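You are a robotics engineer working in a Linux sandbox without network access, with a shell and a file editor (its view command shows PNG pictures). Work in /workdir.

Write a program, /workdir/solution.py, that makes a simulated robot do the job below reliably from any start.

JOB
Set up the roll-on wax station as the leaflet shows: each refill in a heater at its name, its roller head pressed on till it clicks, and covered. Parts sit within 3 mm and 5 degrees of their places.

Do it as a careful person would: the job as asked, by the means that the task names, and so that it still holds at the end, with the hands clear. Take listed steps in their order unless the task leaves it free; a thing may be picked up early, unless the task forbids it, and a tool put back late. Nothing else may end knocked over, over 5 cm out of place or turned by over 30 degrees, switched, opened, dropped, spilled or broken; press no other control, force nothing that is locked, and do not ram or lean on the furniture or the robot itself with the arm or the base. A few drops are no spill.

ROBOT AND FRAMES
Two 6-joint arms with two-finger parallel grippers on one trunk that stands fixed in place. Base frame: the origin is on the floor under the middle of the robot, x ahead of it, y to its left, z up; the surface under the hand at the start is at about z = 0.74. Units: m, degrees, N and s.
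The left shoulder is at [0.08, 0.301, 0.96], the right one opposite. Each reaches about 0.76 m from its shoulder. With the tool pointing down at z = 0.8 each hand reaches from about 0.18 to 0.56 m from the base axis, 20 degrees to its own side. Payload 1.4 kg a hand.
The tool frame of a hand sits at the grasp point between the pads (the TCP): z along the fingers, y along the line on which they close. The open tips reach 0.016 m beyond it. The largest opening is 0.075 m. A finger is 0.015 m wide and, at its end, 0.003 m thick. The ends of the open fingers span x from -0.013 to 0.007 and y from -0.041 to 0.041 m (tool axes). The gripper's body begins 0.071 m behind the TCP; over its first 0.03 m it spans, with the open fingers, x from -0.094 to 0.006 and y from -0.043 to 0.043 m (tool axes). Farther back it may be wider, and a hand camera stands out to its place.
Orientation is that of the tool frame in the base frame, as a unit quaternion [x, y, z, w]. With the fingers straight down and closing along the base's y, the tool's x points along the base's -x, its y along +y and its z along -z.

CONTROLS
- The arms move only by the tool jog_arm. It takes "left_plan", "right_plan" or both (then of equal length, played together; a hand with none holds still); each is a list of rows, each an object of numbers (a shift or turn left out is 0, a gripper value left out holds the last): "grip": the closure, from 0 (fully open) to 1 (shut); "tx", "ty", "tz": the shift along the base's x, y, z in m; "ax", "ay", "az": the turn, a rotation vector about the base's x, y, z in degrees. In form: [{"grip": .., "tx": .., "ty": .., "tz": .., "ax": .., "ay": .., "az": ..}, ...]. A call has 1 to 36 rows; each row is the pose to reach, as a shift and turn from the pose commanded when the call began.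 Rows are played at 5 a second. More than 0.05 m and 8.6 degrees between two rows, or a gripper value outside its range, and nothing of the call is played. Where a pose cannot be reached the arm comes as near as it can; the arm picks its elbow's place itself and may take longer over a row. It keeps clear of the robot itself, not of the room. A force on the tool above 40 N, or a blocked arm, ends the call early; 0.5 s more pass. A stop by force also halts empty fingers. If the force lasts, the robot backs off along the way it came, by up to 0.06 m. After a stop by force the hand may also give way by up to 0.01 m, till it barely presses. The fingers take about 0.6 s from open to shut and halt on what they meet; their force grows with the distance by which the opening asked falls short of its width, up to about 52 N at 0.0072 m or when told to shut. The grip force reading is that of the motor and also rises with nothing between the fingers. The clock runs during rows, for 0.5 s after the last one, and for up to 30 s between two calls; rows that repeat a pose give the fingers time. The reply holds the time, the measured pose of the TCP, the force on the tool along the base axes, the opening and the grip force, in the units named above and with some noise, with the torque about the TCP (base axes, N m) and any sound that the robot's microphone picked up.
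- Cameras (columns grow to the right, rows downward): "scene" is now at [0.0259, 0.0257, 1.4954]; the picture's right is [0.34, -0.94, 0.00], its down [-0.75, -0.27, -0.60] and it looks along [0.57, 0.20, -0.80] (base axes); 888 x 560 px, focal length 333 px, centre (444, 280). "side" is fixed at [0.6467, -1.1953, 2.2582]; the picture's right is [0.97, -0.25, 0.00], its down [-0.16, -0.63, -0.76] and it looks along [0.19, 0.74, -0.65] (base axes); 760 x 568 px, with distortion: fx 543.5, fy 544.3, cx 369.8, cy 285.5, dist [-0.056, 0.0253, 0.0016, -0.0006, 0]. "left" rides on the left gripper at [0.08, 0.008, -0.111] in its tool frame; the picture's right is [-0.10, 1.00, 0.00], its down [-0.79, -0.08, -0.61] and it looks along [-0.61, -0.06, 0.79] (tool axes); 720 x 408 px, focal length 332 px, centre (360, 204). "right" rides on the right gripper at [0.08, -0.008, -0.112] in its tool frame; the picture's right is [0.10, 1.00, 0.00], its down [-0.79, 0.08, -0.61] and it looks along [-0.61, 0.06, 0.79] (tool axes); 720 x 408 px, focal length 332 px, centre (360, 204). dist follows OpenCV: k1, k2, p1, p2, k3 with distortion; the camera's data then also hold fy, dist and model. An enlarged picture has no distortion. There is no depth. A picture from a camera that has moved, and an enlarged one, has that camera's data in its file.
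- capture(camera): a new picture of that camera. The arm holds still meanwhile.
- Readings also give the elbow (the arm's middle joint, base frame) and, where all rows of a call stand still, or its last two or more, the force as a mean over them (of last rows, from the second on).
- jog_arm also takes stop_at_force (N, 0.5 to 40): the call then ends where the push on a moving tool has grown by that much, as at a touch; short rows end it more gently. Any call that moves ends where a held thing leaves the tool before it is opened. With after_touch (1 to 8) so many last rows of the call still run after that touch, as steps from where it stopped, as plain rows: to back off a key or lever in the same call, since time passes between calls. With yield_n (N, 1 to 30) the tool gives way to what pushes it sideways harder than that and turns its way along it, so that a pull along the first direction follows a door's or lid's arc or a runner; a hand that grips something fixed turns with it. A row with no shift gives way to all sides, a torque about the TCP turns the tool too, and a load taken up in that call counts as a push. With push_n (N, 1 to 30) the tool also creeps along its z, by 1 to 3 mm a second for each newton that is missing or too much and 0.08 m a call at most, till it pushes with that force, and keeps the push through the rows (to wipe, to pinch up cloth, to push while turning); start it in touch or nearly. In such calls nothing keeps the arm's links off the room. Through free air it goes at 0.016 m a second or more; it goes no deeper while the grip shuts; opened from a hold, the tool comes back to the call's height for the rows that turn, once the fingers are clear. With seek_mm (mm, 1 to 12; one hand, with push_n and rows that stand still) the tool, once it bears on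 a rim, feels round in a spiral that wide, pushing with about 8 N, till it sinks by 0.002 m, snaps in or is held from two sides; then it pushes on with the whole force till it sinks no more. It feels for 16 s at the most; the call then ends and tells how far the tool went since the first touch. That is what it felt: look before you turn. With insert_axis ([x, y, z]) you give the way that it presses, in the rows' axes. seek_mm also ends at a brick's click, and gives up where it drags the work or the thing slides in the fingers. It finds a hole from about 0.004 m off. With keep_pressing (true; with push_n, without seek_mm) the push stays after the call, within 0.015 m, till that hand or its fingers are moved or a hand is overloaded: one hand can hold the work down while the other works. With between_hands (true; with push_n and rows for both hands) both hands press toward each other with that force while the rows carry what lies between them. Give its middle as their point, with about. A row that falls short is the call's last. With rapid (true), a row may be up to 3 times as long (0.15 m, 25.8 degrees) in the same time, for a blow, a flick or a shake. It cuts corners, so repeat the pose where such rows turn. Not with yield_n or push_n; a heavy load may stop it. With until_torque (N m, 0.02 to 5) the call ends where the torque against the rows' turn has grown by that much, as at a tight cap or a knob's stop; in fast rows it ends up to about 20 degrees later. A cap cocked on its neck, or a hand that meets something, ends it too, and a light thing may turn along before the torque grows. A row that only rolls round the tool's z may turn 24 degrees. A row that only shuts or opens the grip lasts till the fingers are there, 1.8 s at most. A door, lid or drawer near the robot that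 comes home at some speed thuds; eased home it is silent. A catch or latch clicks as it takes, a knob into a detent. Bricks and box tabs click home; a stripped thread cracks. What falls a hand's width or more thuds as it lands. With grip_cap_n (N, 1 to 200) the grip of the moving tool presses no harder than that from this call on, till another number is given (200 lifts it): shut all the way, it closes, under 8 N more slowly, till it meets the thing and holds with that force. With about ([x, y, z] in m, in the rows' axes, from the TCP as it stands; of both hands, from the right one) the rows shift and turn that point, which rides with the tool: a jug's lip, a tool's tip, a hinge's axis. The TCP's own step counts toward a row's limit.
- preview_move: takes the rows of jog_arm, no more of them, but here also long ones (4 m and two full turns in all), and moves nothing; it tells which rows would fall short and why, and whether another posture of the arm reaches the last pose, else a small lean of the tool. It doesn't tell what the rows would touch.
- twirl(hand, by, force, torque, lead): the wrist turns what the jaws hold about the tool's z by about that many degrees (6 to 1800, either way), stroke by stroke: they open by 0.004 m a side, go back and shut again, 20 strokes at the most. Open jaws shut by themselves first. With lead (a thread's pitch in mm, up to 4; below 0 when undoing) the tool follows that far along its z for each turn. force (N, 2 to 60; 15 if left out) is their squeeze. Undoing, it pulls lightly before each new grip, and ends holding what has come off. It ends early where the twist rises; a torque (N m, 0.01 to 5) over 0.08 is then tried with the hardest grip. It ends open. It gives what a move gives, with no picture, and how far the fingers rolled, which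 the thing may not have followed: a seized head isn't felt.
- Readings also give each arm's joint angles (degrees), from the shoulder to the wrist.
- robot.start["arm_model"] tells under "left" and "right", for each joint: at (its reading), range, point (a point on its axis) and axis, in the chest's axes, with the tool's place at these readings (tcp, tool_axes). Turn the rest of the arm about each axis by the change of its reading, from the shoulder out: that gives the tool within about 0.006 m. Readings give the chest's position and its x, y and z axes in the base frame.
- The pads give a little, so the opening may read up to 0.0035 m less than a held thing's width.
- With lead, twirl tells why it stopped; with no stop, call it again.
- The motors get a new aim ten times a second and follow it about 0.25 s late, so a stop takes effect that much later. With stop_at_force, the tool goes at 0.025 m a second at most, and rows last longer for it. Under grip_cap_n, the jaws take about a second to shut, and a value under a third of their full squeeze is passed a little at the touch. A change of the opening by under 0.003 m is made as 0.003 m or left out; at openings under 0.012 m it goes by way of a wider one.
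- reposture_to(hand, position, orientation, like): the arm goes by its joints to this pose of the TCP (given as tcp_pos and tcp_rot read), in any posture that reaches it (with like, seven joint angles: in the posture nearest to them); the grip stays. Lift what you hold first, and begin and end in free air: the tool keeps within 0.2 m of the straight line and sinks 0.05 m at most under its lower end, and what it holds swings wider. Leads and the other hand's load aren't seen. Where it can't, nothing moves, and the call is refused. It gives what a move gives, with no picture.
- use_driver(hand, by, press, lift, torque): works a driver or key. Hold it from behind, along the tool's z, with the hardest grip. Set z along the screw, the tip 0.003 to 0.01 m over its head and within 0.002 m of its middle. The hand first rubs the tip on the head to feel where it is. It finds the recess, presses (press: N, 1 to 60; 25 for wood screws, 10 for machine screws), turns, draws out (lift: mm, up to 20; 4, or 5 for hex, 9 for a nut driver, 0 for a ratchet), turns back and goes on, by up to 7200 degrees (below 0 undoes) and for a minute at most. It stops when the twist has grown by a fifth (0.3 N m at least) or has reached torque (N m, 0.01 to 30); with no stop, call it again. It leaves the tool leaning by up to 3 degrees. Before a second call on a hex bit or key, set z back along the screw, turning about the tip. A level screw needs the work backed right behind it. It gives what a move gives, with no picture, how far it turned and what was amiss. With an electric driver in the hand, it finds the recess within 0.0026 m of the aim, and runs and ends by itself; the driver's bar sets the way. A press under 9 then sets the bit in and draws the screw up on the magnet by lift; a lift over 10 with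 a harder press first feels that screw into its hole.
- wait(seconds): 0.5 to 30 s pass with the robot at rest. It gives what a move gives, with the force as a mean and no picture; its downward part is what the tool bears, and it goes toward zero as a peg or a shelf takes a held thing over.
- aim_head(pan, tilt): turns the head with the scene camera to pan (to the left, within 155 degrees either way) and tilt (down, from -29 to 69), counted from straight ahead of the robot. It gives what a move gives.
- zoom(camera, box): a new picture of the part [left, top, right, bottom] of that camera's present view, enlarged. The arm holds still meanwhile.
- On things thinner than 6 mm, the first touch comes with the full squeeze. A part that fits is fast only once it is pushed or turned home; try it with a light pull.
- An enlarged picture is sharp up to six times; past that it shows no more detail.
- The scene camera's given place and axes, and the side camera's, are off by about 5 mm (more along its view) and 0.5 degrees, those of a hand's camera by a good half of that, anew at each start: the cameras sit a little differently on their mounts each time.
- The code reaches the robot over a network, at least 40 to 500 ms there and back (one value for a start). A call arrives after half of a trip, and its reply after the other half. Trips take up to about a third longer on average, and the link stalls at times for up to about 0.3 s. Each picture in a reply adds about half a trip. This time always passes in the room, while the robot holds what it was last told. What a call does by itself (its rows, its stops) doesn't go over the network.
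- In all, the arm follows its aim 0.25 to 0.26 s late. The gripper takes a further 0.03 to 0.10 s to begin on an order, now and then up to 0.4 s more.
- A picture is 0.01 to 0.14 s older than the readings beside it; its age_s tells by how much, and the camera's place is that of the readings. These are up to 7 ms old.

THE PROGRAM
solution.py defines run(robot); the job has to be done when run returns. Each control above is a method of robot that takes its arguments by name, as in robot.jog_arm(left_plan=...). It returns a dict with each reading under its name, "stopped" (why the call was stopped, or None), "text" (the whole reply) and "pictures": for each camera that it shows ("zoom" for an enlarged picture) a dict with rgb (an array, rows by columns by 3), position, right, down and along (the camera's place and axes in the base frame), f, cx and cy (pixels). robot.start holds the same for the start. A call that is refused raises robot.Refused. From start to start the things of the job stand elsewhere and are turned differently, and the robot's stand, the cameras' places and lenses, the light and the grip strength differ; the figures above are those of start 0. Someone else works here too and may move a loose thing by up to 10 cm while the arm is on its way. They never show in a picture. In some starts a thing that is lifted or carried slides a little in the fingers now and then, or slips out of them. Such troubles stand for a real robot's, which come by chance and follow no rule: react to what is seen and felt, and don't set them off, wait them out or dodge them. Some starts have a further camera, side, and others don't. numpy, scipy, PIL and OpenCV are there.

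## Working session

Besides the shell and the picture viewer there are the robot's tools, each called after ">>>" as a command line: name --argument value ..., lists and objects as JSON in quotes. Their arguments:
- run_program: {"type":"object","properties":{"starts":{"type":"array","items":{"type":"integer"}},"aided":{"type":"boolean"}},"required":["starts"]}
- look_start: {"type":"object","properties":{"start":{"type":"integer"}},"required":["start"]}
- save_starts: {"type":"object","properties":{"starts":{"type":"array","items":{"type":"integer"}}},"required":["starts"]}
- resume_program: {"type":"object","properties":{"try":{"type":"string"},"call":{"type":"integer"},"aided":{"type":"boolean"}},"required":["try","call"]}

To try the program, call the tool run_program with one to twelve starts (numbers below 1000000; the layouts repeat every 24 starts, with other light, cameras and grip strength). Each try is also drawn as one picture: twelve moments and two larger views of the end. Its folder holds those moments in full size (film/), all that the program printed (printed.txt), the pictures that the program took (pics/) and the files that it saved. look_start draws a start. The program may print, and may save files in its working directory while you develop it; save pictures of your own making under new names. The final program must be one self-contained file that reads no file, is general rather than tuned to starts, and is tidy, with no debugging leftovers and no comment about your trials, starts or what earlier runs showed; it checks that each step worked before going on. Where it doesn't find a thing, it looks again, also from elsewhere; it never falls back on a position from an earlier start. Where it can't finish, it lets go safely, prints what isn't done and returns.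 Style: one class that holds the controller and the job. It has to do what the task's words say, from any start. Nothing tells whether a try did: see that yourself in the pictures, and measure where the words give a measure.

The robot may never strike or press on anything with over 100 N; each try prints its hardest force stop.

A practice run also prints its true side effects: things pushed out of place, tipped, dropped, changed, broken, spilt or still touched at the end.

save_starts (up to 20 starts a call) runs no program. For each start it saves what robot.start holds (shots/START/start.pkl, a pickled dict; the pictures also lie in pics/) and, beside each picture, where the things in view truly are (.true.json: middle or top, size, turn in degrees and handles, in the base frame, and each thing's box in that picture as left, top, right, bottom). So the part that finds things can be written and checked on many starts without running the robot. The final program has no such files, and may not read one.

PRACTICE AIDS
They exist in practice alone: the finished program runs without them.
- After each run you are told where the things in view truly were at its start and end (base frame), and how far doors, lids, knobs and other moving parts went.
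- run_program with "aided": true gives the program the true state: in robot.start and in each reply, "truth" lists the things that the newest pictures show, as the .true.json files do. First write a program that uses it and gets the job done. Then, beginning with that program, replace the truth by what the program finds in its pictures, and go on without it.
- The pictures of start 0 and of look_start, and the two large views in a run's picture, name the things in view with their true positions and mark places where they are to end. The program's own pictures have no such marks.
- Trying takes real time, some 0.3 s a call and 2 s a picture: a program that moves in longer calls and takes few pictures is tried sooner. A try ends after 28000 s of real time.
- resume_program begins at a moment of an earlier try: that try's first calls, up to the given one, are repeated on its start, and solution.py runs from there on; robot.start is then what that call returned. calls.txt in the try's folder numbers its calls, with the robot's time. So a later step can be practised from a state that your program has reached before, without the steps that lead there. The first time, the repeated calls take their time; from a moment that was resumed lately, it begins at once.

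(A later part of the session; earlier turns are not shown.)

```bash
cd /workdir; cat > /tmp/ls.py <<'EOF'
import pickle, json, glob, sys
import numpy as np
for s in range(12):
    d=pickle.load(open(f'shots/{s}/start.pkl','rb'))
    T={}
    for f in glob.glob(f'shots/{s}/pics/*.true.json'):
        for t in json.load(open(f))['things']:
            T[(t['name'],tuple(t['centre']))]=t
    print('---',s, list(d['pictures']), d['head pan, tilt'], d['left_tcp_pos'], d['right_tcp_pos'], d['chest position'], d['pictures']['scene']['position'], d['pictures']['scene']['f'], d['pictures']['left']['f'])
    for k,t in sorted(T.items()):
        print('  ',t['name'],t['centre'],t['size'],t['yaw'],t['tilt'],t['foot_top_z'])
EOF
python3 /tmp/ls.py
```

```text
--- 0 ['scene', 'right', 'left', 'side'] [19.6, 53.0] [0.24, 0.3066, 0.9698] [0.3107, -0.366, 0.9666] [-0.0, 0.0002, 0.9602] [0.0259 0.0257 1.4954] 333.2 332.3
   aloe wax refill [0.491, -0.288, 0.807] [0.049, 0.025, 0.119] -84.0 0 [0.748, 0.867]
   heater sleeve [0.39, 0.268, 0.798] [0.059, 0.035, 0.1] -162.0 0 [0.748, 0.848]
   heater sleeve [0.493, 0.363, 0.798] [0.059, 0.035, 0.1] -71.0 0 [0.748, 0.848]
   heater sleeve [0.581, 0.348, 0.798] [0.059, 0.035, 0.1] 172.0 0 [0.748, 0.848]
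   honey wax refill [0.501, -0.137, 0.807] [0.049, 0.025, 0.119] -88.0 0 [0.748, 0.867]
   left wax station board [0.475, 0.403, 0.744] [0.27, 0.23, 0.008] -80.0 0 [0.74, 0.748]
   medium roller head [0.395, -0.14, 0.759] [0.049, 0.025, 0.03] 75.0 108 [0.742, 0.776]
   narrow roller head [0.451, -0.196, 0.759] [0.049, 0.025, 0.03] 83.0 108 [0.742, 0.776]
   right wax station board [0.492, -0.209, 0.748] [0.27, 0.23, 0.016] -93.0 0 [0.74, 0.756]
   roller cover [0.36, 0.444, 0.76] [0.049, 0.025, 0.024] 39.0 0 [0.748, 0.772]
   roller cover [0.362, 0.498, 0.76] [0.049, 0.025, 0.024] -136.0 0 [0.748, 0.772]
   roller cover [0.413, 0.35, 0.76] [0.049, 0.025, 0.024] -91.0 0 [0.748, 0.772]
   rose wax refill [0.547, -0.212, 0.807] [0.049, 0.025, 0.119] -93.0 0 [0.748, 0.867]
   wax heater dock [0.486, 0.042, 0.759] [0.26, 0.096, 0.038] -8.0 0 [0.74, 0.778]
   wide roller head [0.343, -0.241, 0.751] [0.049, 0.025, 0.03] 76.0 108 [0.734, 0.768]
--- 1 ['scene', 'right', 'left', 'side'] [-11.4, 61.0] [0.3001, 0.1482, 1.0294] [0.272, -0.4502, 1.0019] [0.0001, -0.0, 0.9599] [ 0.0199 -0.0133  1.4853] 406.7 332.3
   aloe wax refill [0.553, -0.456, 0.807] [0.049, 0.025, 0.119] -101.0 0 [0.748, 0.867]
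   heater sleeve [0.465, 0.336, 0.798] [0.059, 0.035, 0.1] -57.0 0 [0.748, 0.848]
   heater sleeve [0.51, 0.22, 0.798] [0.059, 0.035, 0.1] 14.0 0 [0.748, 0.848]
   heater sleeve [0.691, 0.293, 0.769] [0.059, 0.035, 0.1] 101.0 76 [0.74, 0.798]
   honey wax refill [0.573, -0.293, 0.807] [0.049, 0.025, 0.119] -77.0 0 [0.748, 0.867]
   left wax station board [0.516, 0.211, 0.744] [0.27, 0.23, 0.008] -89.0 0 [0.74, 0.748]
   medium roller head [0.455, -0.328, 0.759] [0.049, 0.025, 0.03] 51.0 108 [0.742, 0.776]
   narrow roller head [0.403, -0.41, 0.753] [0.049, 0.025, 0.03] -38.0 121 [0.731, 0.775]
   right wax station board [0.539, -0.388, 0.748] [0.27, 0.23, 0.016] -77.0 0 [0.74, 0.756]
   roller cover [0.407, 0.356, 0.757] [0.049, 0.025, 0.024] 77.0 12 [0.74, 0.774]
   roller cover [0.415, 0.117, 0.76] [0.049, 0.025, 0.024] -29.0 0 [0.748, 0.772]
   roller cover [0.418, 0.238, 0.76] [0.049, 0.025, 0.024] 80.0 0 [0.748, 0.772]
   rose wax refill [0.549, -0.369, 0.807] [0.049, 0.025, 0.119] 121.0 0 [0.748, 0.867]
   wax heater dock [0.543, -0.067, 0.759] [0.26, 0.096, 0.038] -1.0 0 [0.74, 0.778]
   wide roller head [0.442, -0.473, 0.759] [0.049, 0.025, 0.03] 30.0 108 [0.742, 0.776]
--- 2 ['scene', 'right', 'left', 'side'] [15.5, 66.3] [0.3261, 0.2769, 0.9962] [0.2982, -0.3961, 0.9939] [0.0001, 0.0, 0.9601] [0.0123 0.0162 1.4794] 331.8 332.3
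   aloe wax refill [0.468, -0.363, 0.807] [0.049, 0.025, 0.119] 165.0 0 [0.748, 0.867]
   heater sleeve [0.288, 0.374, 0.757] [0.059, 0.035, 0.1] 116.0 90 [0.74, 0.775]
   heater sleeve [0.389, 0.237, 0.798] [0.059, 0.035, 0.1] -24.0 0 [0.748, 0.848]
   heater sleeve [0.522, 0.237, 0.798] [0.059, 0.035, 0.1] -29.0 0 [0.748, 0.848]
   honey wax refill [0.566, -0.245, 0.807] [0.049, 0.025, 0.119] 81.0 0 [0.748, 0.867]
   left wax station board [0.491, 0.327, 0.744] [0.27, 0.23, 0.008] -84.0 0 [0.74, 0.748]
   medium roller head [0.448, -0.245, 0.759] [0.049, 0.025, 0.03] -179.0 108 [0.742, 0.776]
   narrow roller head [0.347, -0.292, 0.757] [0.049, 0.025, 0.03] 172.0 108 [0.734, 0.779]
   right wax station board [0.471, -0.311, 0.748] [0.27, 0.23, 0.016] -99.0 0 [0.74, 0.756]
   roller cover [0.393, 0.322, 0.76] [0.049, 0.025, 0.024] 127.0 0 [0.748, 0.772]
   roller cover [0.451, 0.237, 0.76] [0.049, 0.025, 0.024] -84.0 0 [0.748, 0.772]
   roller cover [0.513, 0.43, 0.76] [0.049, 0.025, 0.024] -30.0 0 [0.748, 0.772]
   rose wax refill [0.525, -0.319, 0.807] [0.049, 0.025, 0.119] -99.0 0 [0.748, 0.867]
   wax heater dock [0.456, 0.041, 0.759] [0.26, 0.096, 0.038] 42.0 0 [0.74, 0.778]
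   wide roller head [0.362, -0.366, 0.759] [0.049, 0.025, 0.03] 53.0 108 [0.742, 0.776]Traceback (most recent call last):
  File "/tmp/ls.py", line 9, in <module>
    print('---',s, list(d['pictures']), d['head pan, tilt'], d['left_tcp_pos'], d['right_tcp_pos'], d['chest position'], d['pictures']['scene']['position'], d['pictures']['scene']['f'], d['pictures']['left']['f'])
                                        ~^^^^^^^^^^^^^^^^^^
KeyError: 'head pan, tilt'
```

```bash
cd /workdir; cat > /tmp/ls.py <<'EOF'
import pickle, json, glob, sys
import numpy as np
for s in map(int,sys.argv[1:]):
    d=pickle.load(open(f'shots/{s}/start.pkl','rb'))
    T={}
    for f in glob.glob(f'shots/{s}/pics/*.true.json'):
        for t in json.load(open(f))['things']:
            T[(t['name'],tuple(t['centre']))]=t
    print('---',s, list(d['pictures']), d.get('head pan, tilt'), d['left_tcp_pos'], d['right_tcp_pos'], d['chest position'], d['pictures']['scene']['position'], d['pictures']['scene']['f'],d['pictures']['scene']['rgb'].shape, d['pictures']['left']['f'])
    for k,t in sorted(T.items()):
        print('  ',t['name'][:14],t['centre'],t['yaw'],t['tilt'], t['size'] if 'dock' in t['name'] else '')
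EOF
python3 /tmp/ls.py 3 4 5 6 7 8 9 10 11 24 25 27
```

```text
--- 3 ['scene', 'right', 'left', 'side'] None [0.2288, 0.4978, 1.0182] [0.2876, -0.4172, 0.9687] [-0.0001, 0.0, 0.9601] [ 1.2739 -1.4593  1.4897] 500.9 (560, 888, 3) 332.3
   aloe wax refil [0.526, -0.355, 0.807] -123.0 0 
   heater sleeve [0.334, 0.305, 0.757] 96.0 90 
   heater sleeve [0.53, 0.344, 0.798] 80.0 0 
   heater sleeve [0.628, 0.374, 0.798] -54.0 0 
   honey wax refi [0.584, -0.233, 0.807] -94.0 0 
   medium roller  [0.479, -0.226, 0.763] -94.0 0 
   narrow roller  [0.433, -0.283, 0.759] 87.0 108 
   right wax stat [0.523, -0.314, 0.748] -94.0 0 
   roller cover [0.45, 0.191, 0.76] 10.0 0 
   roller cover [0.455, 0.42, 0.76] -126.0 0 
   roller cover [0.51, 0.283, 0.76] -175.0 0 
   rose wax refil [0.578, -0.318, 0.807] -94.0 0 
   wax heater doc [0.535, -0.019, 0.759] -155.0 0 [0.26, 0.096, 0.038]
   wide roller he [0.394, -0.382, 0.753] -100.0 143 
--- 4 ['scene', 'right', 'left', 'side'] [-12.0, 59.0] [0.3114, 0.1278, 0.9713] [0.2646, -0.4581, 0.9696] [-0.0, -0.0, 0.96] [ 0.0221 -0.0145  1.4876] 379.7 (560, 888, 3) 332.3
   aloe wax refil [0.484, -0.411, 0.807] 157.0 0 
   heater sleeve [0.47, 0.283, 0.798] 1.0 0 
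   heater sleeve [0.546, 0.2, 0.798] -153.0 0 
   heater sleeve [0.625, 0.108, 0.757] -82.0 90 
   honey wax refi [0.537, -0.275, 0.807] -90.0 0 
   left wax stati [0.447, 0.195, 0.744] -94.0 0 
   medium roller  [0.457, -0.287, 0.759] -11.0 108 
   narrow roller  [0.33, -0.283, 0.751] -121.0 108 
   right wax stat [0.482, -0.36, 0.748] -90.0 0 
   roller cover [0.358, 0.131, 0.76] -44.0 0 
   roller cover [0.377, 0.262, 0.76] -77.0 0 
   roller cover [0.449, 0.169, 0.76] 71.0 0 
   rose wax refil [0.537, -0.36, 0.807] -90.0 0 
   wax heater doc [0.499, -0.119, 0.759] -178.0 0 [0.26, 0.096, 0.038]
   wide roller he [0.377, -0.472, 0.759] 21.0 108 
--- 5 ['scene', 'right', 'left', 'side'] None [0.3017, 0.1442, 1.0069] [0.2739, -0.447, 0.9684] [0.0, -0.0002, 0.9599] [ 0.3878 -1.1036  1.4492] 626.5 (560, 888, 3) 332.3
   aloe wax refil [0.611, -0.463, 0.807] -89.0 0 
   heater sleeve [0.504, 0.111, 0.798] 142.0 0 
   heater sleeve [0.507, 0.356, 0.798] -10.0 0 
   heater sleeve [0.581, 0.145, 0.798] 104.0 0 
   honey wax refi [0.609, -0.293, 0.807] -89.0 0 
   left wax stati [0.584, 0.221, 0.744] -92.0 0 
   medium roller  [0.504, -0.295, 0.763] -89.0 0 
   narrow roller  [0.458, -0.344, 0.759] 101.0 108 
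   right wax stat [0.555, -0.379, 0.748] -89.0 0 
   roller cover [0.455, 0.204, 0.757] 168.0 12 
   roller cover [0.492, 0.253, 0.76] -8.0 0 
   roller cover [0.561, 0.292, 0.76] 100.0 0 
   rose wax refil [0.565, -0.349, 0.807] 11.0 0 
   wax heater doc [0.551, -0.092, 0.759] -150.0 0 [0.26, 0.096, 0.038]
   wide roller he [0.552, -0.435, 0.759] 126.0 108 
--- 6 ['scene', 'right', 'left', 'side'] [4.8, 59.1] [0.2944, 0.1565, 0.9713] [0.2662, -0.4602, 0.9693] [-0.0, -0.0002, 0.9601] [0.0232 0.0058 1.4875] 349.9 (560, 888, 3) 332.3
   aloe wax refil [0.529, -0.459, 0.807] -92.0 0 
   heater sleeve [0.511, 0.242, 0.798] 0.0 0 
   heater sleeve [0.522, 0.152, 0.798] 69.0 0 
   heater sleeve [0.634, 0.122, 0.757] -100.0 90 
   honey wax refi [0.533, -0.289, 0.807] -92.0 0 
   left wax stati [0.488, 0.271, 0.744] -98.0 0 
   medium roller  [0.47, -0.287, 0.759] -68.0 108 
   narrow roller  [0.462, -0.433, 0.759] -79.0 108 
   right wax stat [0.476, -0.372, 0.748] -92.0 0 
   roller cover [0.361, 0.169, 0.76] -158.0 0 
   roller cover [0.397, 0.279, 0.76] -134.0 0 
   roller cover [0.428, 0.196, 0.76] 116.0 0 
   rose wax refil [0.531, -0.374, 0.807] -92.0 0 
   wax heater doc [0.469, -0.094, 0.759] -163.0 0 [0.26, 0.096, 0.038]
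   wide roller he [0.367, -0.453, 0.759] 76.0 108 
--- 7 ['scene', 'right', 'left', 'side'] None [0.3281, 0.2705, 0.971] [0.2898, -0.4167, 0.969] [-0.0001, -0.0001, 0.9601] [-0.1202 -1.341   2.1773] 679.5 (560, 888, 3) 332.3
   aloe wax refil [0.565, -0.36, 0.807] -87.0 0 
   heater sleeve [0.54, 0.415, 0.798] 148.0 0 
   heater sleeve [0.562, 0.256, 0.798] -105.0 0 
   heater sleeve [0.626, 0.47, 0.798] 23.0 0 
   honey wax refi [0.555, -0.19, 0.807] -87.0 0 
   left wax stati [0.529, 0.333, 0.744] -85.0 0 
   medium roller  [0.514, -0.231, 0.759] 94.0 108 
   narrow roller  [0.455, -0.281, 0.763] -87.0 0 
   right wax stat [0.505, -0.278, 0.748] -87.0 0 
   roller cover [0.398, 0.379, 0.758] -55.0 15 
   roller cover [0.407, 0.231, 0.757] 4.0 12 
   roller cover [0.449, 0.306, 0.76] -18.0 0 
   rose wax refil [0.56, -0.275, 0.807] -87.0 0 
   wax heater doc [0.536, -0.015, 0.759] 10.0 0 [0.26, 0.096, 0.038]
   wide roller he [0.423, -0.345, 0.759] -6.0 108 
--- 8 ['scene', 'right', 'left', 'side'] [-7.0, 51.3] [0.2101, 0.5164, 0.9702] [0.2973, -0.4002, 0.9689] [0.0, 0.0, 0.9599] [ 0.0314 -0.0094  1.4976] 357.3 (560, 888, 3) 332.3
   aloe wax refil [0.493, -0.365, 0.807] 97.0 0 
   heater sleeve [0.345, 0.351, 0.795] 42.0 10 
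   heater sleeve [0.473, 0.25, 0.798] -143.0 0 
   heater sleeve [0.588, 0.424, 0.798] -62.0 0 
   honey wax refi [0.545, -0.174, 0.807] -91.0 0 
   left wax stati [0.483, 0.325, 0.744] -87.0 0 
   medium roller  [0.46, -0.18, 0.759] 100.0 108 
   narrow roller  [0.337, -0.219, 0.751] -179.0 108 
   right wax stat [0.489, -0.259, 0.748] -91.0 0 
   roller cover [0.388, 0.201, 0.76] 9.0 0 
   roller cover [0.459, 0.409, 0.76] -117.0 0 
   roller cover [0.478, 0.341, 0.76] 80.0 0 
   rose wax refil [0.544, -0.259, 0.807] -91.0 0 
   wax heater doc [0.504, 0.03, 0.759] 95.0 0 [0.26, 0.096, 0.038]
   wide roller he [0.418, -0.282, 0.759] 151.0 108 
--- 9 ['scene', 'right', 'left', 'side'] None [0.2186, 0.5092, 1.0142] [0.2927, -0.4084, 0.9681] [0.0, -0.0001, 0.96] [ 0.3773 -1.3532  1.8003] 691.2 (560, 888, 3) 332.3
   aloe wax refil [0.623, -0.369, 0.807] 83.0 0 
   heater sleeve [0.456, 0.204, 0.798] -94.0 0 
   heater sleeve [0.548, 0.323, 0.798] -68.0 0 
   heater sleeve [0.603, 0.405, 0.798] -87.0 0 
   honey wax refi [0.605, -0.179, 0.807] -94.0 0 
   medium roller  [0.437, -0.181, 0.759] -74.0 108 
   narrow roller  [0.396, -0.277, 0.751] 109.0 108 
   right wax stat [0.544, -0.26, 0.748] -94.0 0 
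   roller cover [0.461, 0.358, 0.76] 5.0 0 
   roller cover [0.469, 0.456, 0.758] -147.0 16 
   roller cover [0.538, 0.244, 0.76] -10.0 0 
   rose wax refil [0.555, -0.254, 0.807] -6.0 0 
   wax heater doc [0.536, -0.023, 0.759] -171.0 0 [0.26, 0.096, 0.038]
   wide roller he [0.458, -0.346, 0.759] -161.0 108 
--- 10 ['scene', 'right', 'left', 'side'] None [0.2674, 0.4568, 1.0214] [0.2579, -0.4688, 0.9687] [-0.0, 0.0001, 0.9599] [ 0.5151 -1.1454  1.7127] 507.2 (560, 888, 3) 332.3
   aloe wax refil [0.565, -0.435, 0.807] 88.0 0 
   heater sleeve [0.49, 0.117, 0.798] -136.0 0 
   heater sleeve [0.623, 0.201, 0.798] 162.0 0 
   heater sleeve [0.63, 0.266, 0.798] 156.0 0 
   honey wax refi [0.553, -0.337, 0.807] 141.0 0 
   medium roller  [0.496, -0.329, 0.763] -87.0 0 
   narrow roller  [0.395, -0.405, 0.751] 105.0 108 
   right wax stat [0.551, -0.411, 0.748] -87.0 0 
   roller cover [0.409, 0.106, 0.757] 44.0 12 
   roller cover [0.488, 0.305, 0.757] 132.0 12 
   roller cover [0.504, 0.187, 0.76] -2.0 0 
   rose wax refil [0.606, -0.408, 0.807] -87.0 0 
   wax heater doc [0.486, -0.137, 0.759] 17.0 0 [0.26, 0.096, 0.038]
   wide roller he [0.426, -0.481, 0.756] -138.0 117 
--- 11 ['scene', 'right', 'left', 'side'] None [0.305, 0.2512, 1.0067] [0.2677, -0.0606, 1.0009] [0.0001, -0.0001, 0.9601] [-0.2342 -1.9236  1.9861] 769.3 (560, 888, 3) 332.3
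   aloe wax refil [0.474, -0.389, 0.807] 128.0 0 
   heater sleeve [0.374, 0.241, 0.798] 37.0 0 
   heater sleeve [0.485, 0.281, 0.798] 90.0 0 
   heater sleeve [0.622, 0.239, 0.795] 51.0 11 
   honey wax refi [0.552, -0.221, 0.807] -91.0 0 
   left wax stati [0.487, 0.277, 0.744] -87.0 0 
   medium roller  [0.337, -0.278, 0.751] -46.0 108 
   narrow roller  [0.431, -0.307, 0.759] -1.0 108 
   right wax stat [0.496, -0.305, 0.748] -91.0 0 
   roller cover [0.367, 0.416, 0.757] 157.0 14 
   roller cover [0.436, 0.167, 0.76] -151.0 0 
   roller cover [0.437, 0.275, 0.76] -87.0 0 
   rose wax refil [0.507, -0.307, 0.807] -59.0 0 
   wax heater doc [0.448, 0.007, 0.759] -155.0 0 [0.26, 0.096, 0.038]
   wide roller he [0.359, -0.357, 0.751] 89.0 108 
--- 24 ['scene', 'right', 'left', 'side'] [9.4, 59.8] [0.2306, 0.3174, 1.0163] [0.3107, -0.3639, 0.9673] [0.0, -0.0001, 0.9599] [0.0217 0.0112 1.4866] 381.3 (560, 888, 3) 332.3
   aloe wax refil [0.491, -0.288, 0.807] -84.0 0 
   heater sleeve [0.39, 0.268, 0.798] -162.0 0 
   heater sleeve [0.493, 0.363, 0.798] -71.0 0 
   heater sleeve [0.581, 0.348, 0.798] 172.0 0 
   honey wax refi [0.501, -0.137, 0.807] -88.0 0 
   left wax stati [0.475, 0.403, 0.744] -80.0 0 
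   medium roller  [0.395, -0.14, 0.759] 75.0 108 
   narrow roller  [0.451, -0.196, 0.759] 83.0 108 
   right wax stat [0.492, -0.209, 0.748] -93.0 0 
   roller cover [0.36, 0.444, 0.76] 39.0 0 
   roller cover [0.362, 0.498, 0.76] -136.0 0 
   roller cover [0.413, 0.35, 0.76] -91.0 0 
   rose wax refil [0.547, -0.212, 0.807] -93.0 0 
   wax heater doc [0.486, 0.042, 0.759] -8.0 0 [0.26, 0.096, 0.038]
   wide roller he [0.343, -0.241, 0.751] 76.0 108 
--- 25 ['scene', 'right', 'left', 'side'] [-2.0, 56.1] [0.2959, 0.1565, 1.0034] [0.2747, -0.4505, 0.9693] [-0.0001, -0.0001, 0.9602] [ 0.0268 -0.0025  1.4912] 395.6 (560, 888, 3) 332.3
   aloe wax refil [0.553, -0.456, 0.807] -101.0 0 
   heater sleeve [0.465, 0.336, 0.798] -57.0 0 
   heater sleeve [0.51, 0.22, 0.798] 14.0 0 
   heater sleeve [0.691, 0.293, 0.769] 101.0 76 
   honey wax refi [0.573, -0.293, 0.807] -77.0 0 
   left wax stati [0.516, 0.211, 0.744] -89.0 0 
   medium roller  [0.455, -0.328, 0.759] 51.0 108 
   narrow roller  [0.403, -0.41, 0.753] -38.0 121 
   right wax stat [0.539, -0.388, 0.748] -77.0 0 
   roller cover [0.407, 0.356, 0.757] 77.0 12 
   roller cover [0.415, 0.117, 0.76] -29.0 0 
   roller cover [0.418, 0.238, 0.76] 80.0 0 
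   rose wax refil [0.549, -0.369, 0.807] 121.0 0 
   wax heater doc [0.543, -0.067, 0.759] -1.0 0 [0.26, 0.096, 0.038]
   wide roller he [0.442, -0.473, 0.759] 30.0 108 
--- 27 ['scene', 'right', 'left', 'side'] [-3.8, 59.0] [0.2825, 0.1833, 1.0006] [0.2862, -0.4205, 1.0006] [-0.0001, -0.0001, 0.96] [ 0.0234 -0.0046  1.4877] 356.4 (560, 888, 3) 332.3
   aloe wax refil [0.526, -0.355, 0.807] -123.0 0 
   heater sleeve [0.334, 0.305, 0.757] 96.0 90 
   heater sleeve [0.53, 0.344, 0.798] 80.0 0 
   heater sleeve [0.628, 0.374, 0.798] -54.0 0 
   honey wax refi [0.584, -0.233, 0.807] -94.0 0 
   left wax stati [0.53, 0.289, 0.744] -88.0 0 
   medium roller  [0.479, -0.226, 0.763] -94.0 0 
   narrow roller  [0.433, -0.283, 0.759] 87.0 108 
   right wax stat [0.523, -0.314, 0.748] -94.0 0 
   roller cover [0.45, 0.191, 0.76] 10.0 0 
   roller cover [0.455, 0.42, 0.76] -126.0 0 
   roller cover [0.51, 0.283, 0.76] -175.0 0 
   rose wax refil [0.578, -0.318, 0.807] -94.0 0 
   wax heater doc [0.535, -0.019, 0.759] -155.0 0 [0.26, 0.096, 0.038]
   wide roller he [0.394, -0.382, 0.753] -100.0 143 
```

```bash
cd /workdir; cat > /tmp/mont.py <<'EOF'
import sys, cv2, numpy as np
out=sys.argv[1]; cols=int(sys.argv[2]); w=int(sys.argv[3])
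ims=[cv2.imread(f) for f in sys.argv[4:]]
ims=[cv2.resize(i,(w,int(i.shape[0]*w/i.shape[1])),interpolation=cv2.INTER_AREA) for i in ims]
h=max(i.shape[0] for i in ims)
rows=(len(ims)+cols-1)//cols
M=np.zeros((rows*h,cols*w,3),np.uint8)
for k,i in enumerate(ims):
    cv2.putText(i,'/'.join(sys.argv[4+k].split('/')[-3:])[-32:],(3,14),0,0.45,(0,255,255),1)
    M[k//cols*h:k//cols*h+i.shape[0],k%cols*w:k%cols*w+w]=i
cv2.imwrite(out,M)
EOF
python3 /tmp/mont.py /tmp/m1.png 2 888 shots/{1,2,3,4,5,6}/pics/000_scene.png; python3 /tmp/mont.py /tmp/m2.png 2 888 shots/{7,8,9,10,11,24}/pics/000_scene.png
```

```text
(no output)
```

View /tmp/m1.png

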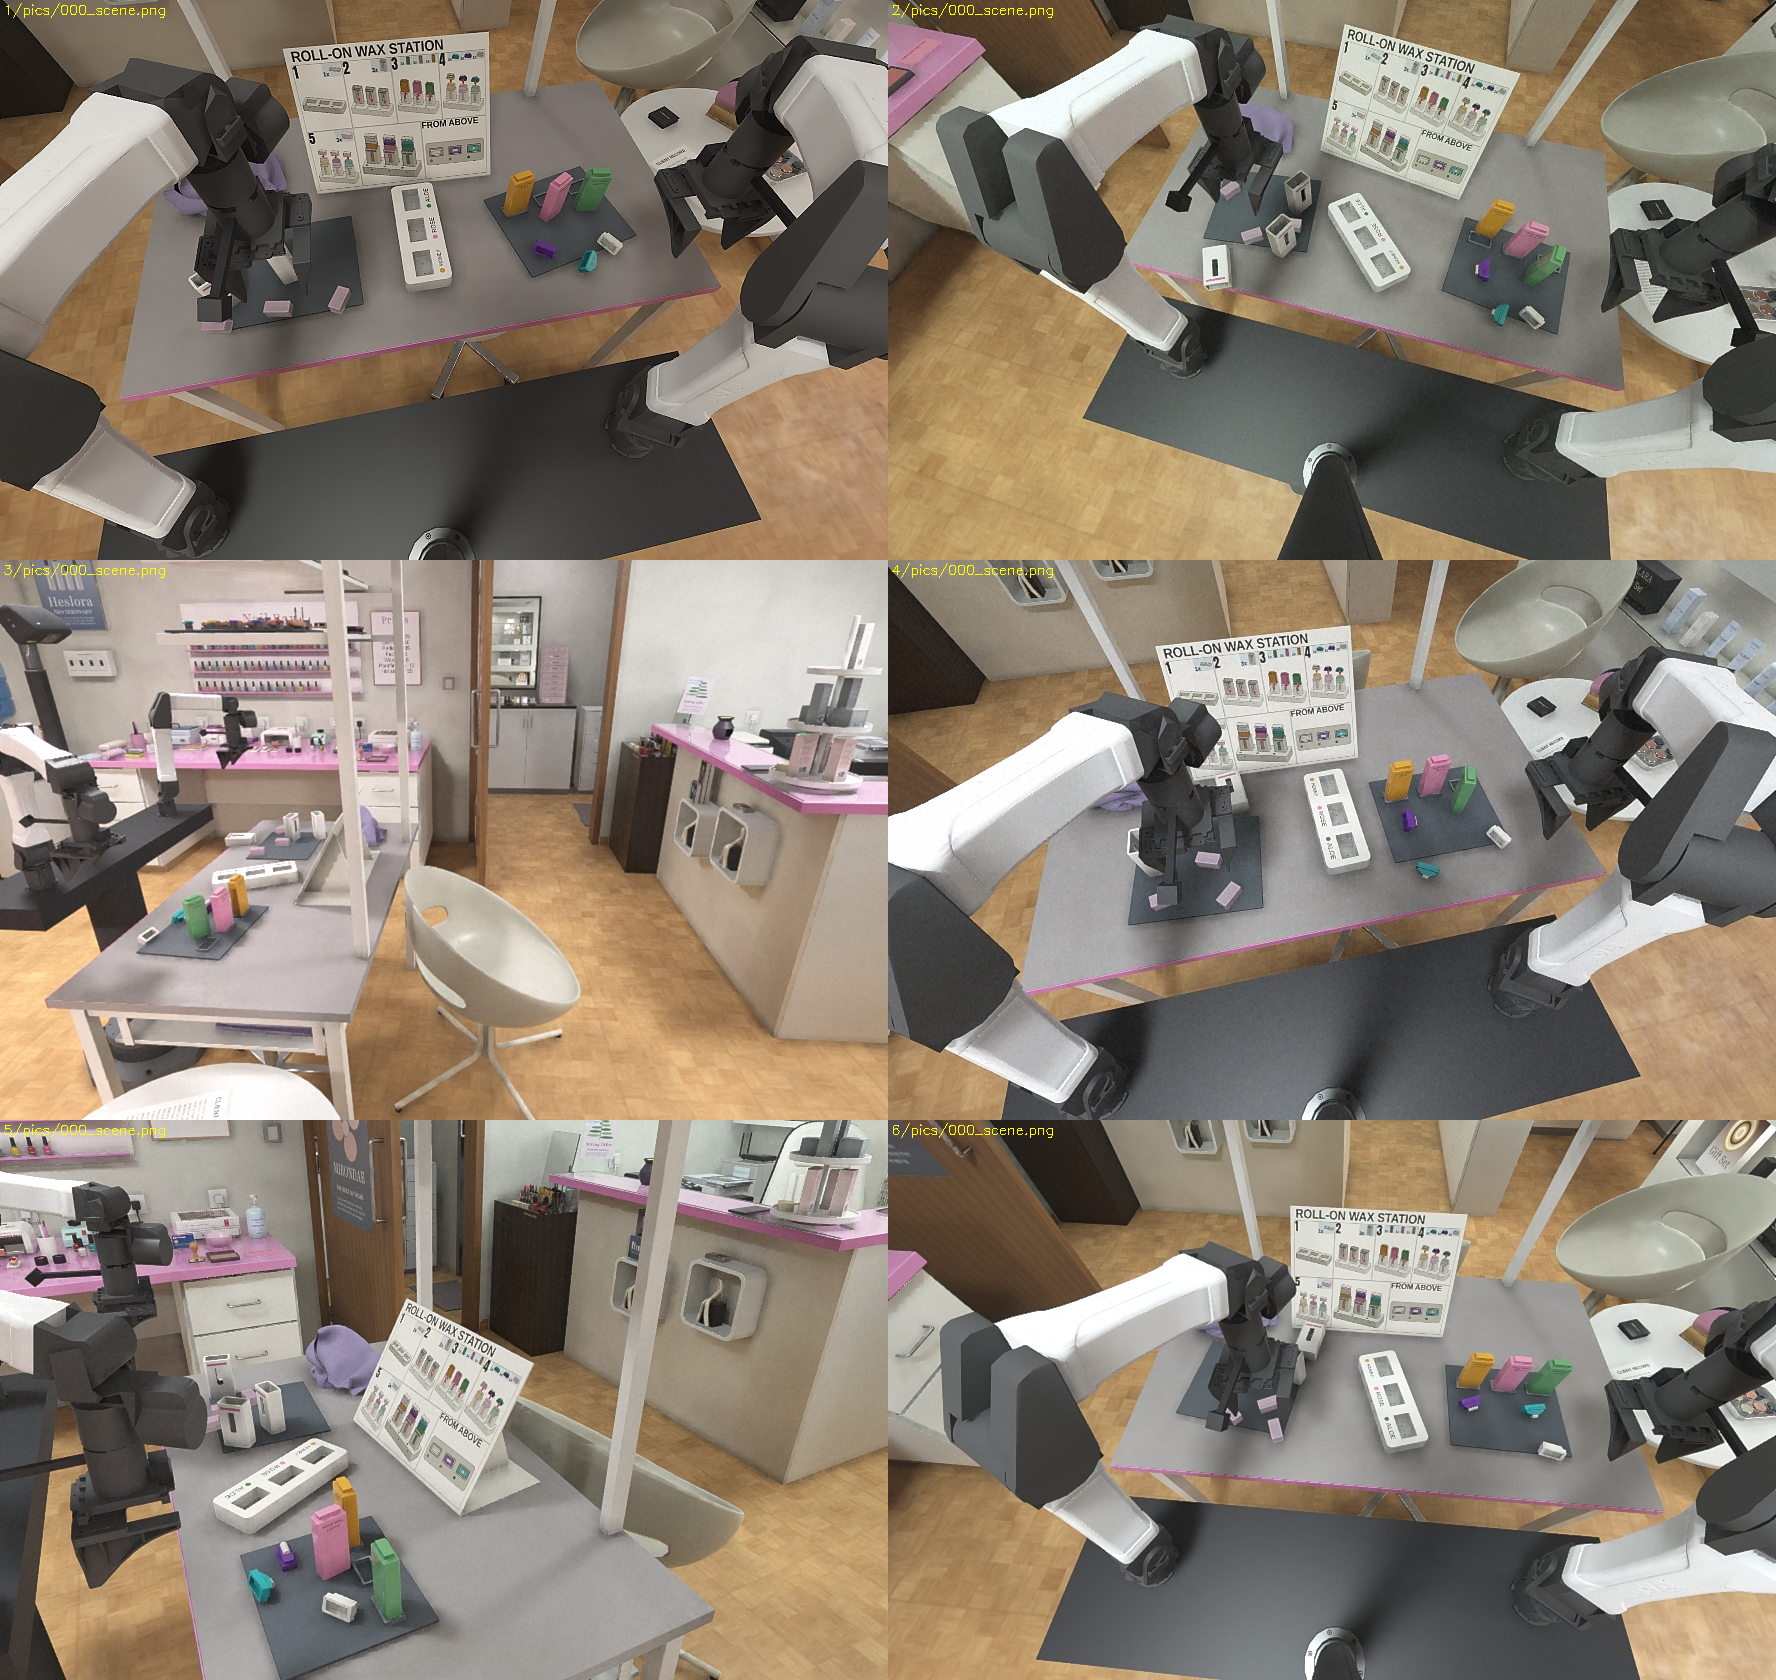

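View /tmp/m2.png

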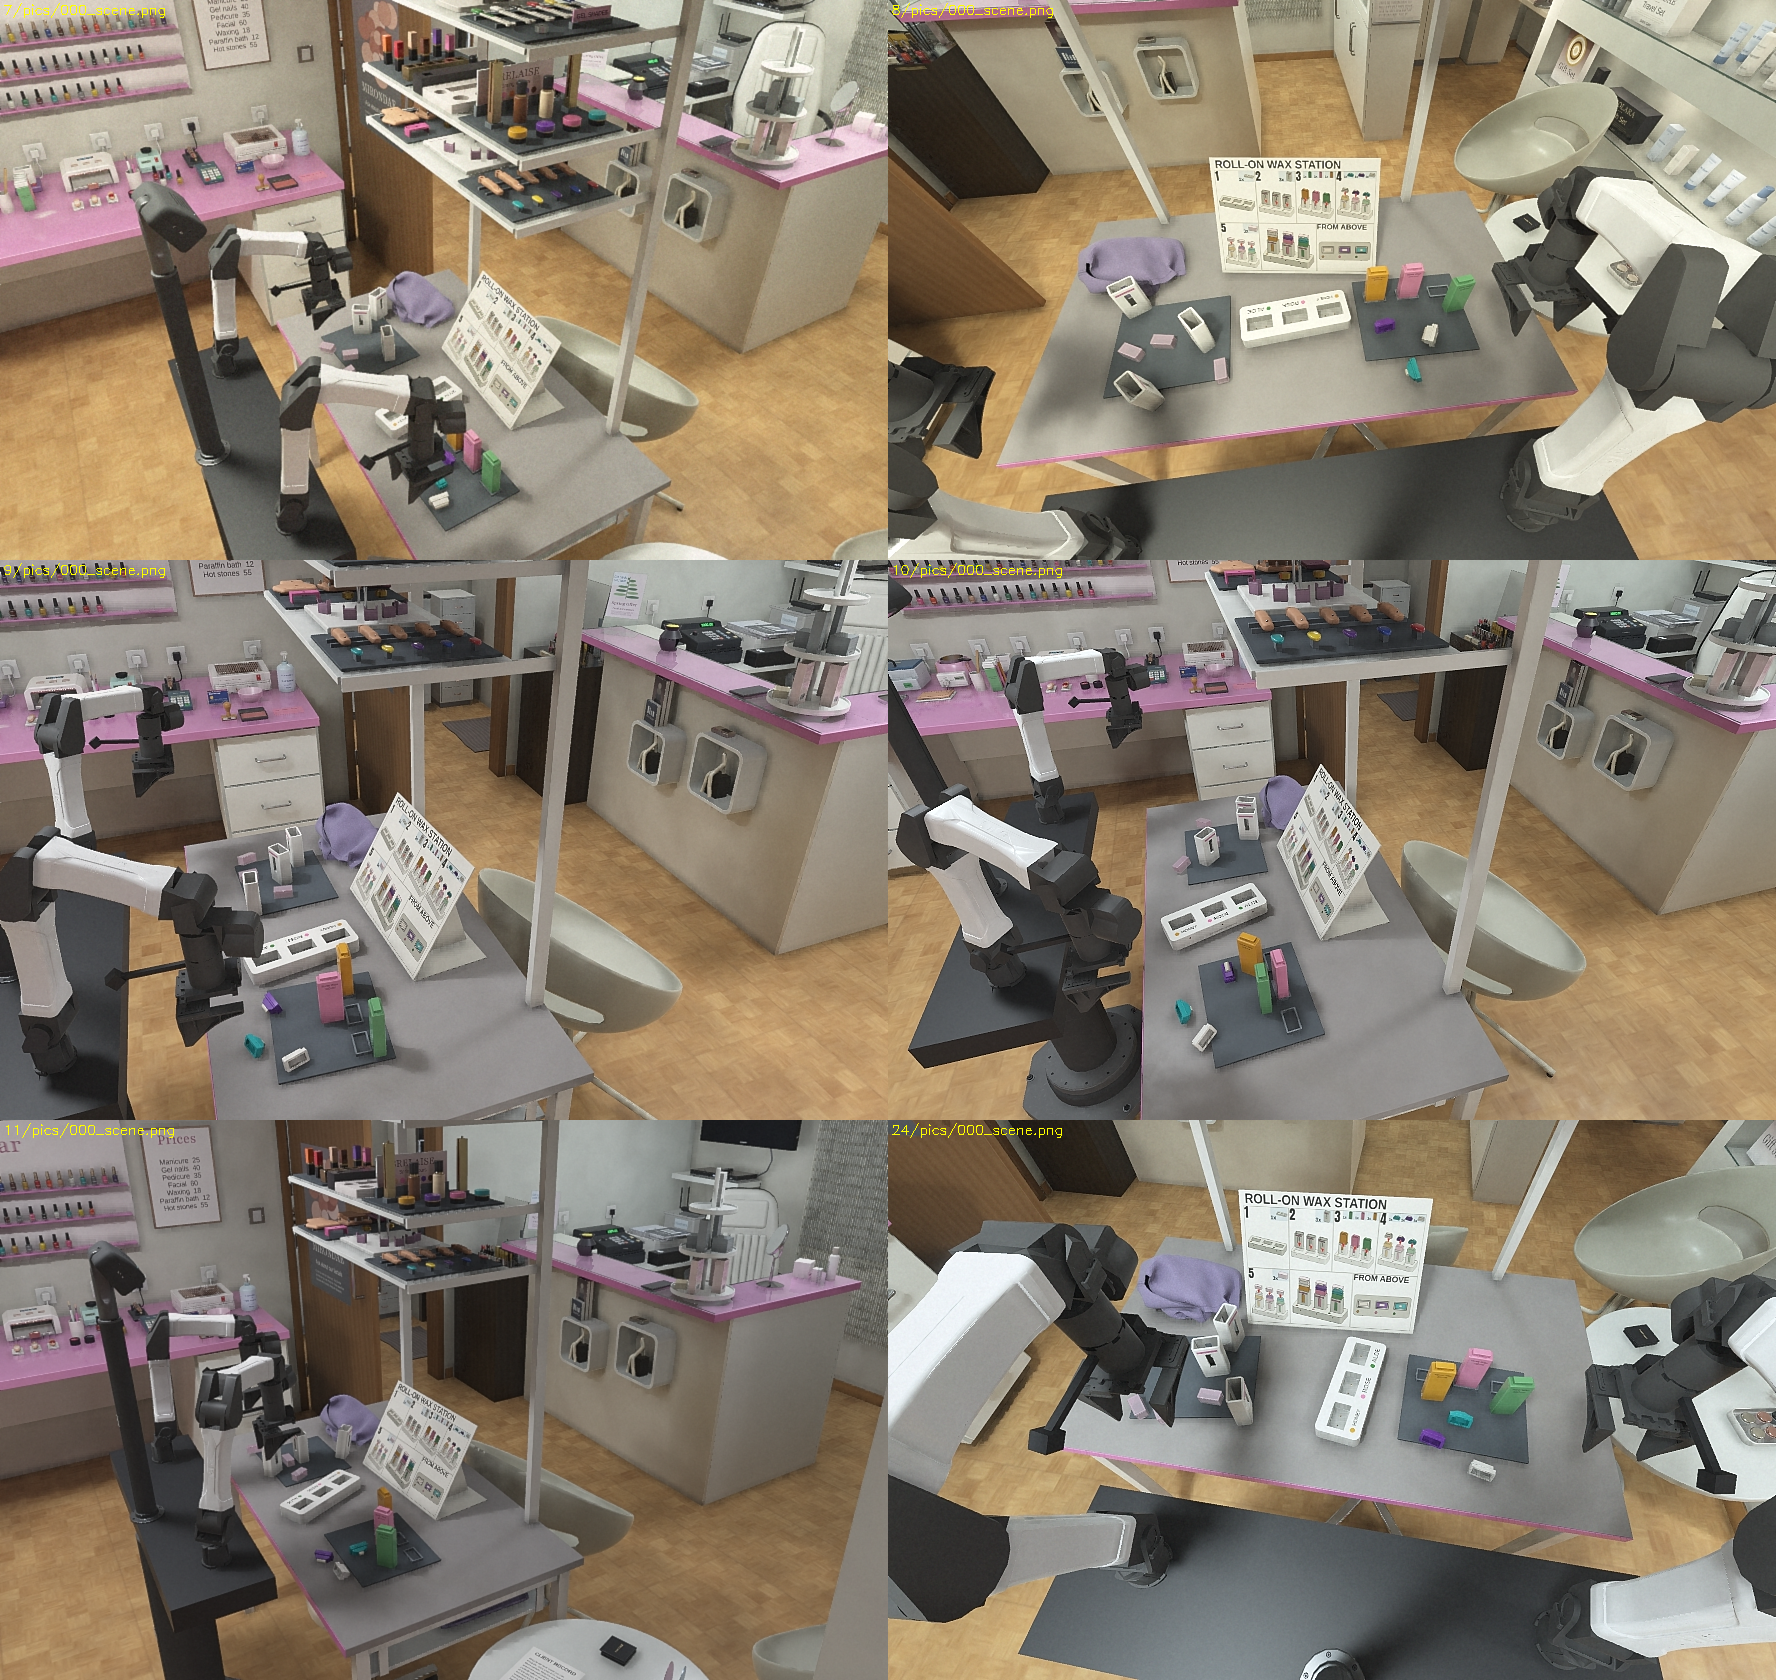

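```bash
mkdir -p /workdir/dev; cd /workdir
cp /tmp/mont.py dev/mont.py; cp /tmp/ls.py dev/ls.py
cat > solution.py <<'EOF'
import os, time, sys, numpy as np, pickle
def run(robot):
    print(os.getcwd(), os.listdir('.'), os.cpu_count(), os.path.exists('/workdir/dev'), sys.version, dir(robot))
    import cv2, scipy
    print(cv2.__version__, scipy.__version__, np.__version__)
    t=time.time()
    r=robot.jog_arm(right_plan=[dict(tz=0.02),dict(tz=0.04)])
    print(time.time()-t, list(r), list(r.get('pictures',{})));print(r['text']); t=time.time()
    r=robot.jog_arm(right_plan=[dict(tx=0.02),dict(tx=0.04),dict(tx=0.04),dict(tx=0.04)])
    print(time.time()-t, list(r.get('pictures',{})));print(r['text']); t=time.time()
    r=robot.wait(seconds=1)
    print(time.time()-t, list(r.get('pictures',{})));print(r['text']); t=time.time()
    r=robot.capture(camera='right')
    print(time.time()-t, list(r), list(r.get('pictures',{})));print(r['text']); t=time.time()
    r=robot.preview_move(right_plan=[dict(tx=0.5)])
    print(time.time()-t, list(r));print(r['text']); t=time.time()
    r=robot.reposture_to(hand='right',position=[0.35,-0.3,1.0],orientation=[0,1,0,0])
    print(time.time()-t, list(r.get('pictures',{})));print(r['text']); t=time.time()
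    r=robot.zoom(camera='right',box=[240,136,480,272])
    print(time.time()-t, list(r.get('pictures',{})));print(r['text']); t=time.time()
    r=robot.zoom(camera='right',box=[240,100,440,300])
    print(time.time()-t, r['pictures']['zoom']['rgb'].shape);print(r['text']); t=time.time()
    a=np.random.rand(1000,1000); t=time.time(); a@a; print('mm',time.time()-t)
    t=time.time(); s=0
    for i in range(3000000): s+=i
    print('loop',time.time()-t)
EOF
python3 -c "
import cv2,scipy,numpy,time;print(cv2.__version__,scipy.__version__,numpy.__version__)
def f():
    t=time.time(); s=0
    for i in range(3000000): s+=i
    print('loop',time.time()-t)
f()"; which gcc g++
```

```text
4.12.0 1.16.1 2.3.5
loop 0.1002504825592041
which: no gcc in (/usr/local/sbin:/usr/local/bin:/usr/sbin:/usr/bin:/sbin:/bin)
which: no g++ in (/usr/local/sbin:/usr/local/bin:/usr/sbin:/usr/bin:/sbin:/bin)
```

>>> run_program --starts '[0]'

```text
start 0: the program ran to its end; ended at 7 s after 8 calls; force stops 0; side effects: none; picture: runs/004_start0/film.png
truly, at the start (base frame, m): wax heater dock middle [0.486, 0.042, 0.759], turned -8.0 degrees; heater sleeve middle [0.493, 0.363, 0.798], turned -71.0 degrees; honey wax refill middle [0.501, -0.137, 0.807], turned -88.0 degrees; roller cover middle [0.362, 0.498, 0.76], turned -136.0 degrees; heater sleeve middle [0.39, 0.268, 0.798], turned -162.0 degrees; rose wax refill middle [0.547, -0.212, 0.807], turned -93.0 degrees; roller cover middle [0.36, 0.444, 0.76], turned 39.0 degrees; heater sleeve middle [0.581, 0.348, 0.798], turned 172.0 degrees; aloe wax refill middle [0.491, -0.288, 0.807], turned -84.0 degrees; roller cover middle [0.413, 0.35, 0.76], turned -91.0 degrees; wide roller head middle [0.343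, -0.241, 0.751], turned 76.0 degrees; medium roller head middle [0.395, -0.14, 0.759], turned 75.0 degrees; narrow roller head middle [0.451, -0.196, 0.759], turned 83.0 degrees; right wax station board middle [0.492, -0.209, 0.748], turned -93.0 degrees; left wax station board middle [0.475, 0.403, 0.744], turned -80.0 degrees
truly, at the end (base frame, m): wax heater dock middle [0.486, 0.042, 0.759], turned -8.0 degrees; heater sleeve middle [0.493, 0.363, 0.798], turned -71.0 degrees; honey wax refill middle [0.501, -0.137, 0.807], turned -88.0 degrees; roller cover middle [0.362, 0.498, 0.76], turned -136.0 degrees; heater sleeve middle [0.39, 0.268, 0.798], turned -162.0 degrees; rose wax refill middle [0.547, -0.212, 0.807], turned -93.0 degrees; roller cover middle [0.36, 0.444, 0.76], turned 39.0 degrees; heater sleeve middle [0.581, 0.348, 0.798], turned 172.0 degrees; aloe wax refill middle [0.491, -0.288, 0.807], turned -84.0 degrees; roller cover middle [0.413, 0.35, 0.76], turned -91.0 degrees; wide roller head middle [0.343, -0.241, 0.751], turned 76.0 degrees; medium roller head middle [0.395, -0.14, 0.759], turned 75.0 degrees; narrow roller head middle [0.451, -0.196, 0.759], turned 83.0 degrees; right wax station board middle [0.492, -0.209, 0.748], turned -93.0 degrees; left wax station board middle [0.475, 0.403, 0.744], turned -80.0 degrees
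rque: [-0.02, -0.03, 0.01]
right_gripper_width: 0.0751
right_grip_force: 0.1
right_joint angles: [-10.8, 15.6, 0.0, 81.2, 83.2, 91.3, -10.6]
right_elbow: [0.149, -0.3171, 1.2139]
right joints allow a turn about the tool's z of: [130.0, -110.0]
chest position: [-0.0, 0.0002, 0.9602]
chest axes: [[1.0, 0.0, 0.0], [0.0, 1.0, 0.0], [0.0, 0.0, 1.0]]
head pan, tilt: [19.6, 53.0]
1.4292175769805908 []
clock: 4.4
left_tcp_pos: [0.2399, 0.3065, 0.9698]
left_tcp_rot: [0.008, 1.0, -0.003, -0.011]
left_ft_force: [-0.2, -0.4, 0.8]
left_mean force: [-0.15, 0.13, -0.2]
left_torque: [-0.02, -0.04, 0.01]
left_gripper_width: 0.0751
left_grip_force: 0.0
left_joint angles: [-1.7, -9.3, 0.0, 115.7, 74.9, 89.7, -2.6]
left_elbow: [0.037, 0.2988, 1.2211]
right_tcp_pos: [0.3508, -0.3669, 1.0051]
right_tcp_rot: [0.002, 1.0, -0.011, -0.002]
right_ft_force: [-1.6, -0.5, -2.1]
right_mean force: [-3.1, 0.18, -1.86]
right_torque: [0.01, -0.05, 0.05]
right_gripper_width: 0.0751
right_grip_force: 0.0
right_joint angles: [-10.8, 15.6, 0.0, 81.2, 83.2, 91.3, -10.6]
right_elbow: [0.149, -0.3171, 1.2139]
chest position: [-0.0, 0.0002, 0.9602]
chest axes: [[1.0, 0.0, 0.0], [0.0, 1.0, 0.0], [0.0, 0.0, 1.0]]
head pan, tilt: [19.6, 53.0]
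0.81429123878479 ['stopped', 'text', 'taken', 'pictures'] ['right']
taken
0.39227294921875 ['stopped', 'text', 'right hand would fall short', 'pictures']
right hand would fall short: row 1 (row 1: joint 4 at its end (1 is at the shoulder); short by 0.458 m and 0.0 degrees; no clear posture reaches the last pose from here)
1.1508541107177734 []
clock: 6.1
left_tcp_pos: [0.2399, 0.3067, 0.9698]
left_tcp_rot: [0.007, 1.0, -0.003, -0.011]
left_ft_force: [0.7, -0.7, 0.6]
left_torque: [0.01, -0.02, -0.01]
left_gripper_width: 0.0751
left_grip_force: 0.2
left_joint angles: [-1.7, -9.3, 0.0, 115.7, 74.9, 89.7, -2.6]
left_elbow: [0.037, 0.2988, 1.2211]
right_tcp_pos: [0.351, -0.3018, 0.9976]
right_tcp_rot: [-0.005, 1.0, -0.003, -0.006]
right_ft_force: [3.9, -0.6, 2.1]
right_torque: [-0.02, 0.03, 0.05]
right_gripper_width: 0.0751
right_grip_force: 0.1
right_joint angles: [-0.1, 14.6, 0.0, 84.2, 81.9, 90.3, -0.5]
right_elbow: [0.147, -0.2999, 1.215]
chest position: [-0.0, 0.0002, 0.9602]
chest axes: [[1.0, 0.0, 0.0], [0.0, 1.0, 0.0], [0.0, 0.0, 1.0]]
head pan, tilt: [19.6, 53.0]
1.2251412868499756 ['zoom']
3.00 times; it has an f, cx and cy of its own
0.8546416759490967 (408, 720, 3)
2.04 times; it has an f, cx and cy of its own
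mm 0.04148602485656738
loop 0.103179931640625
```

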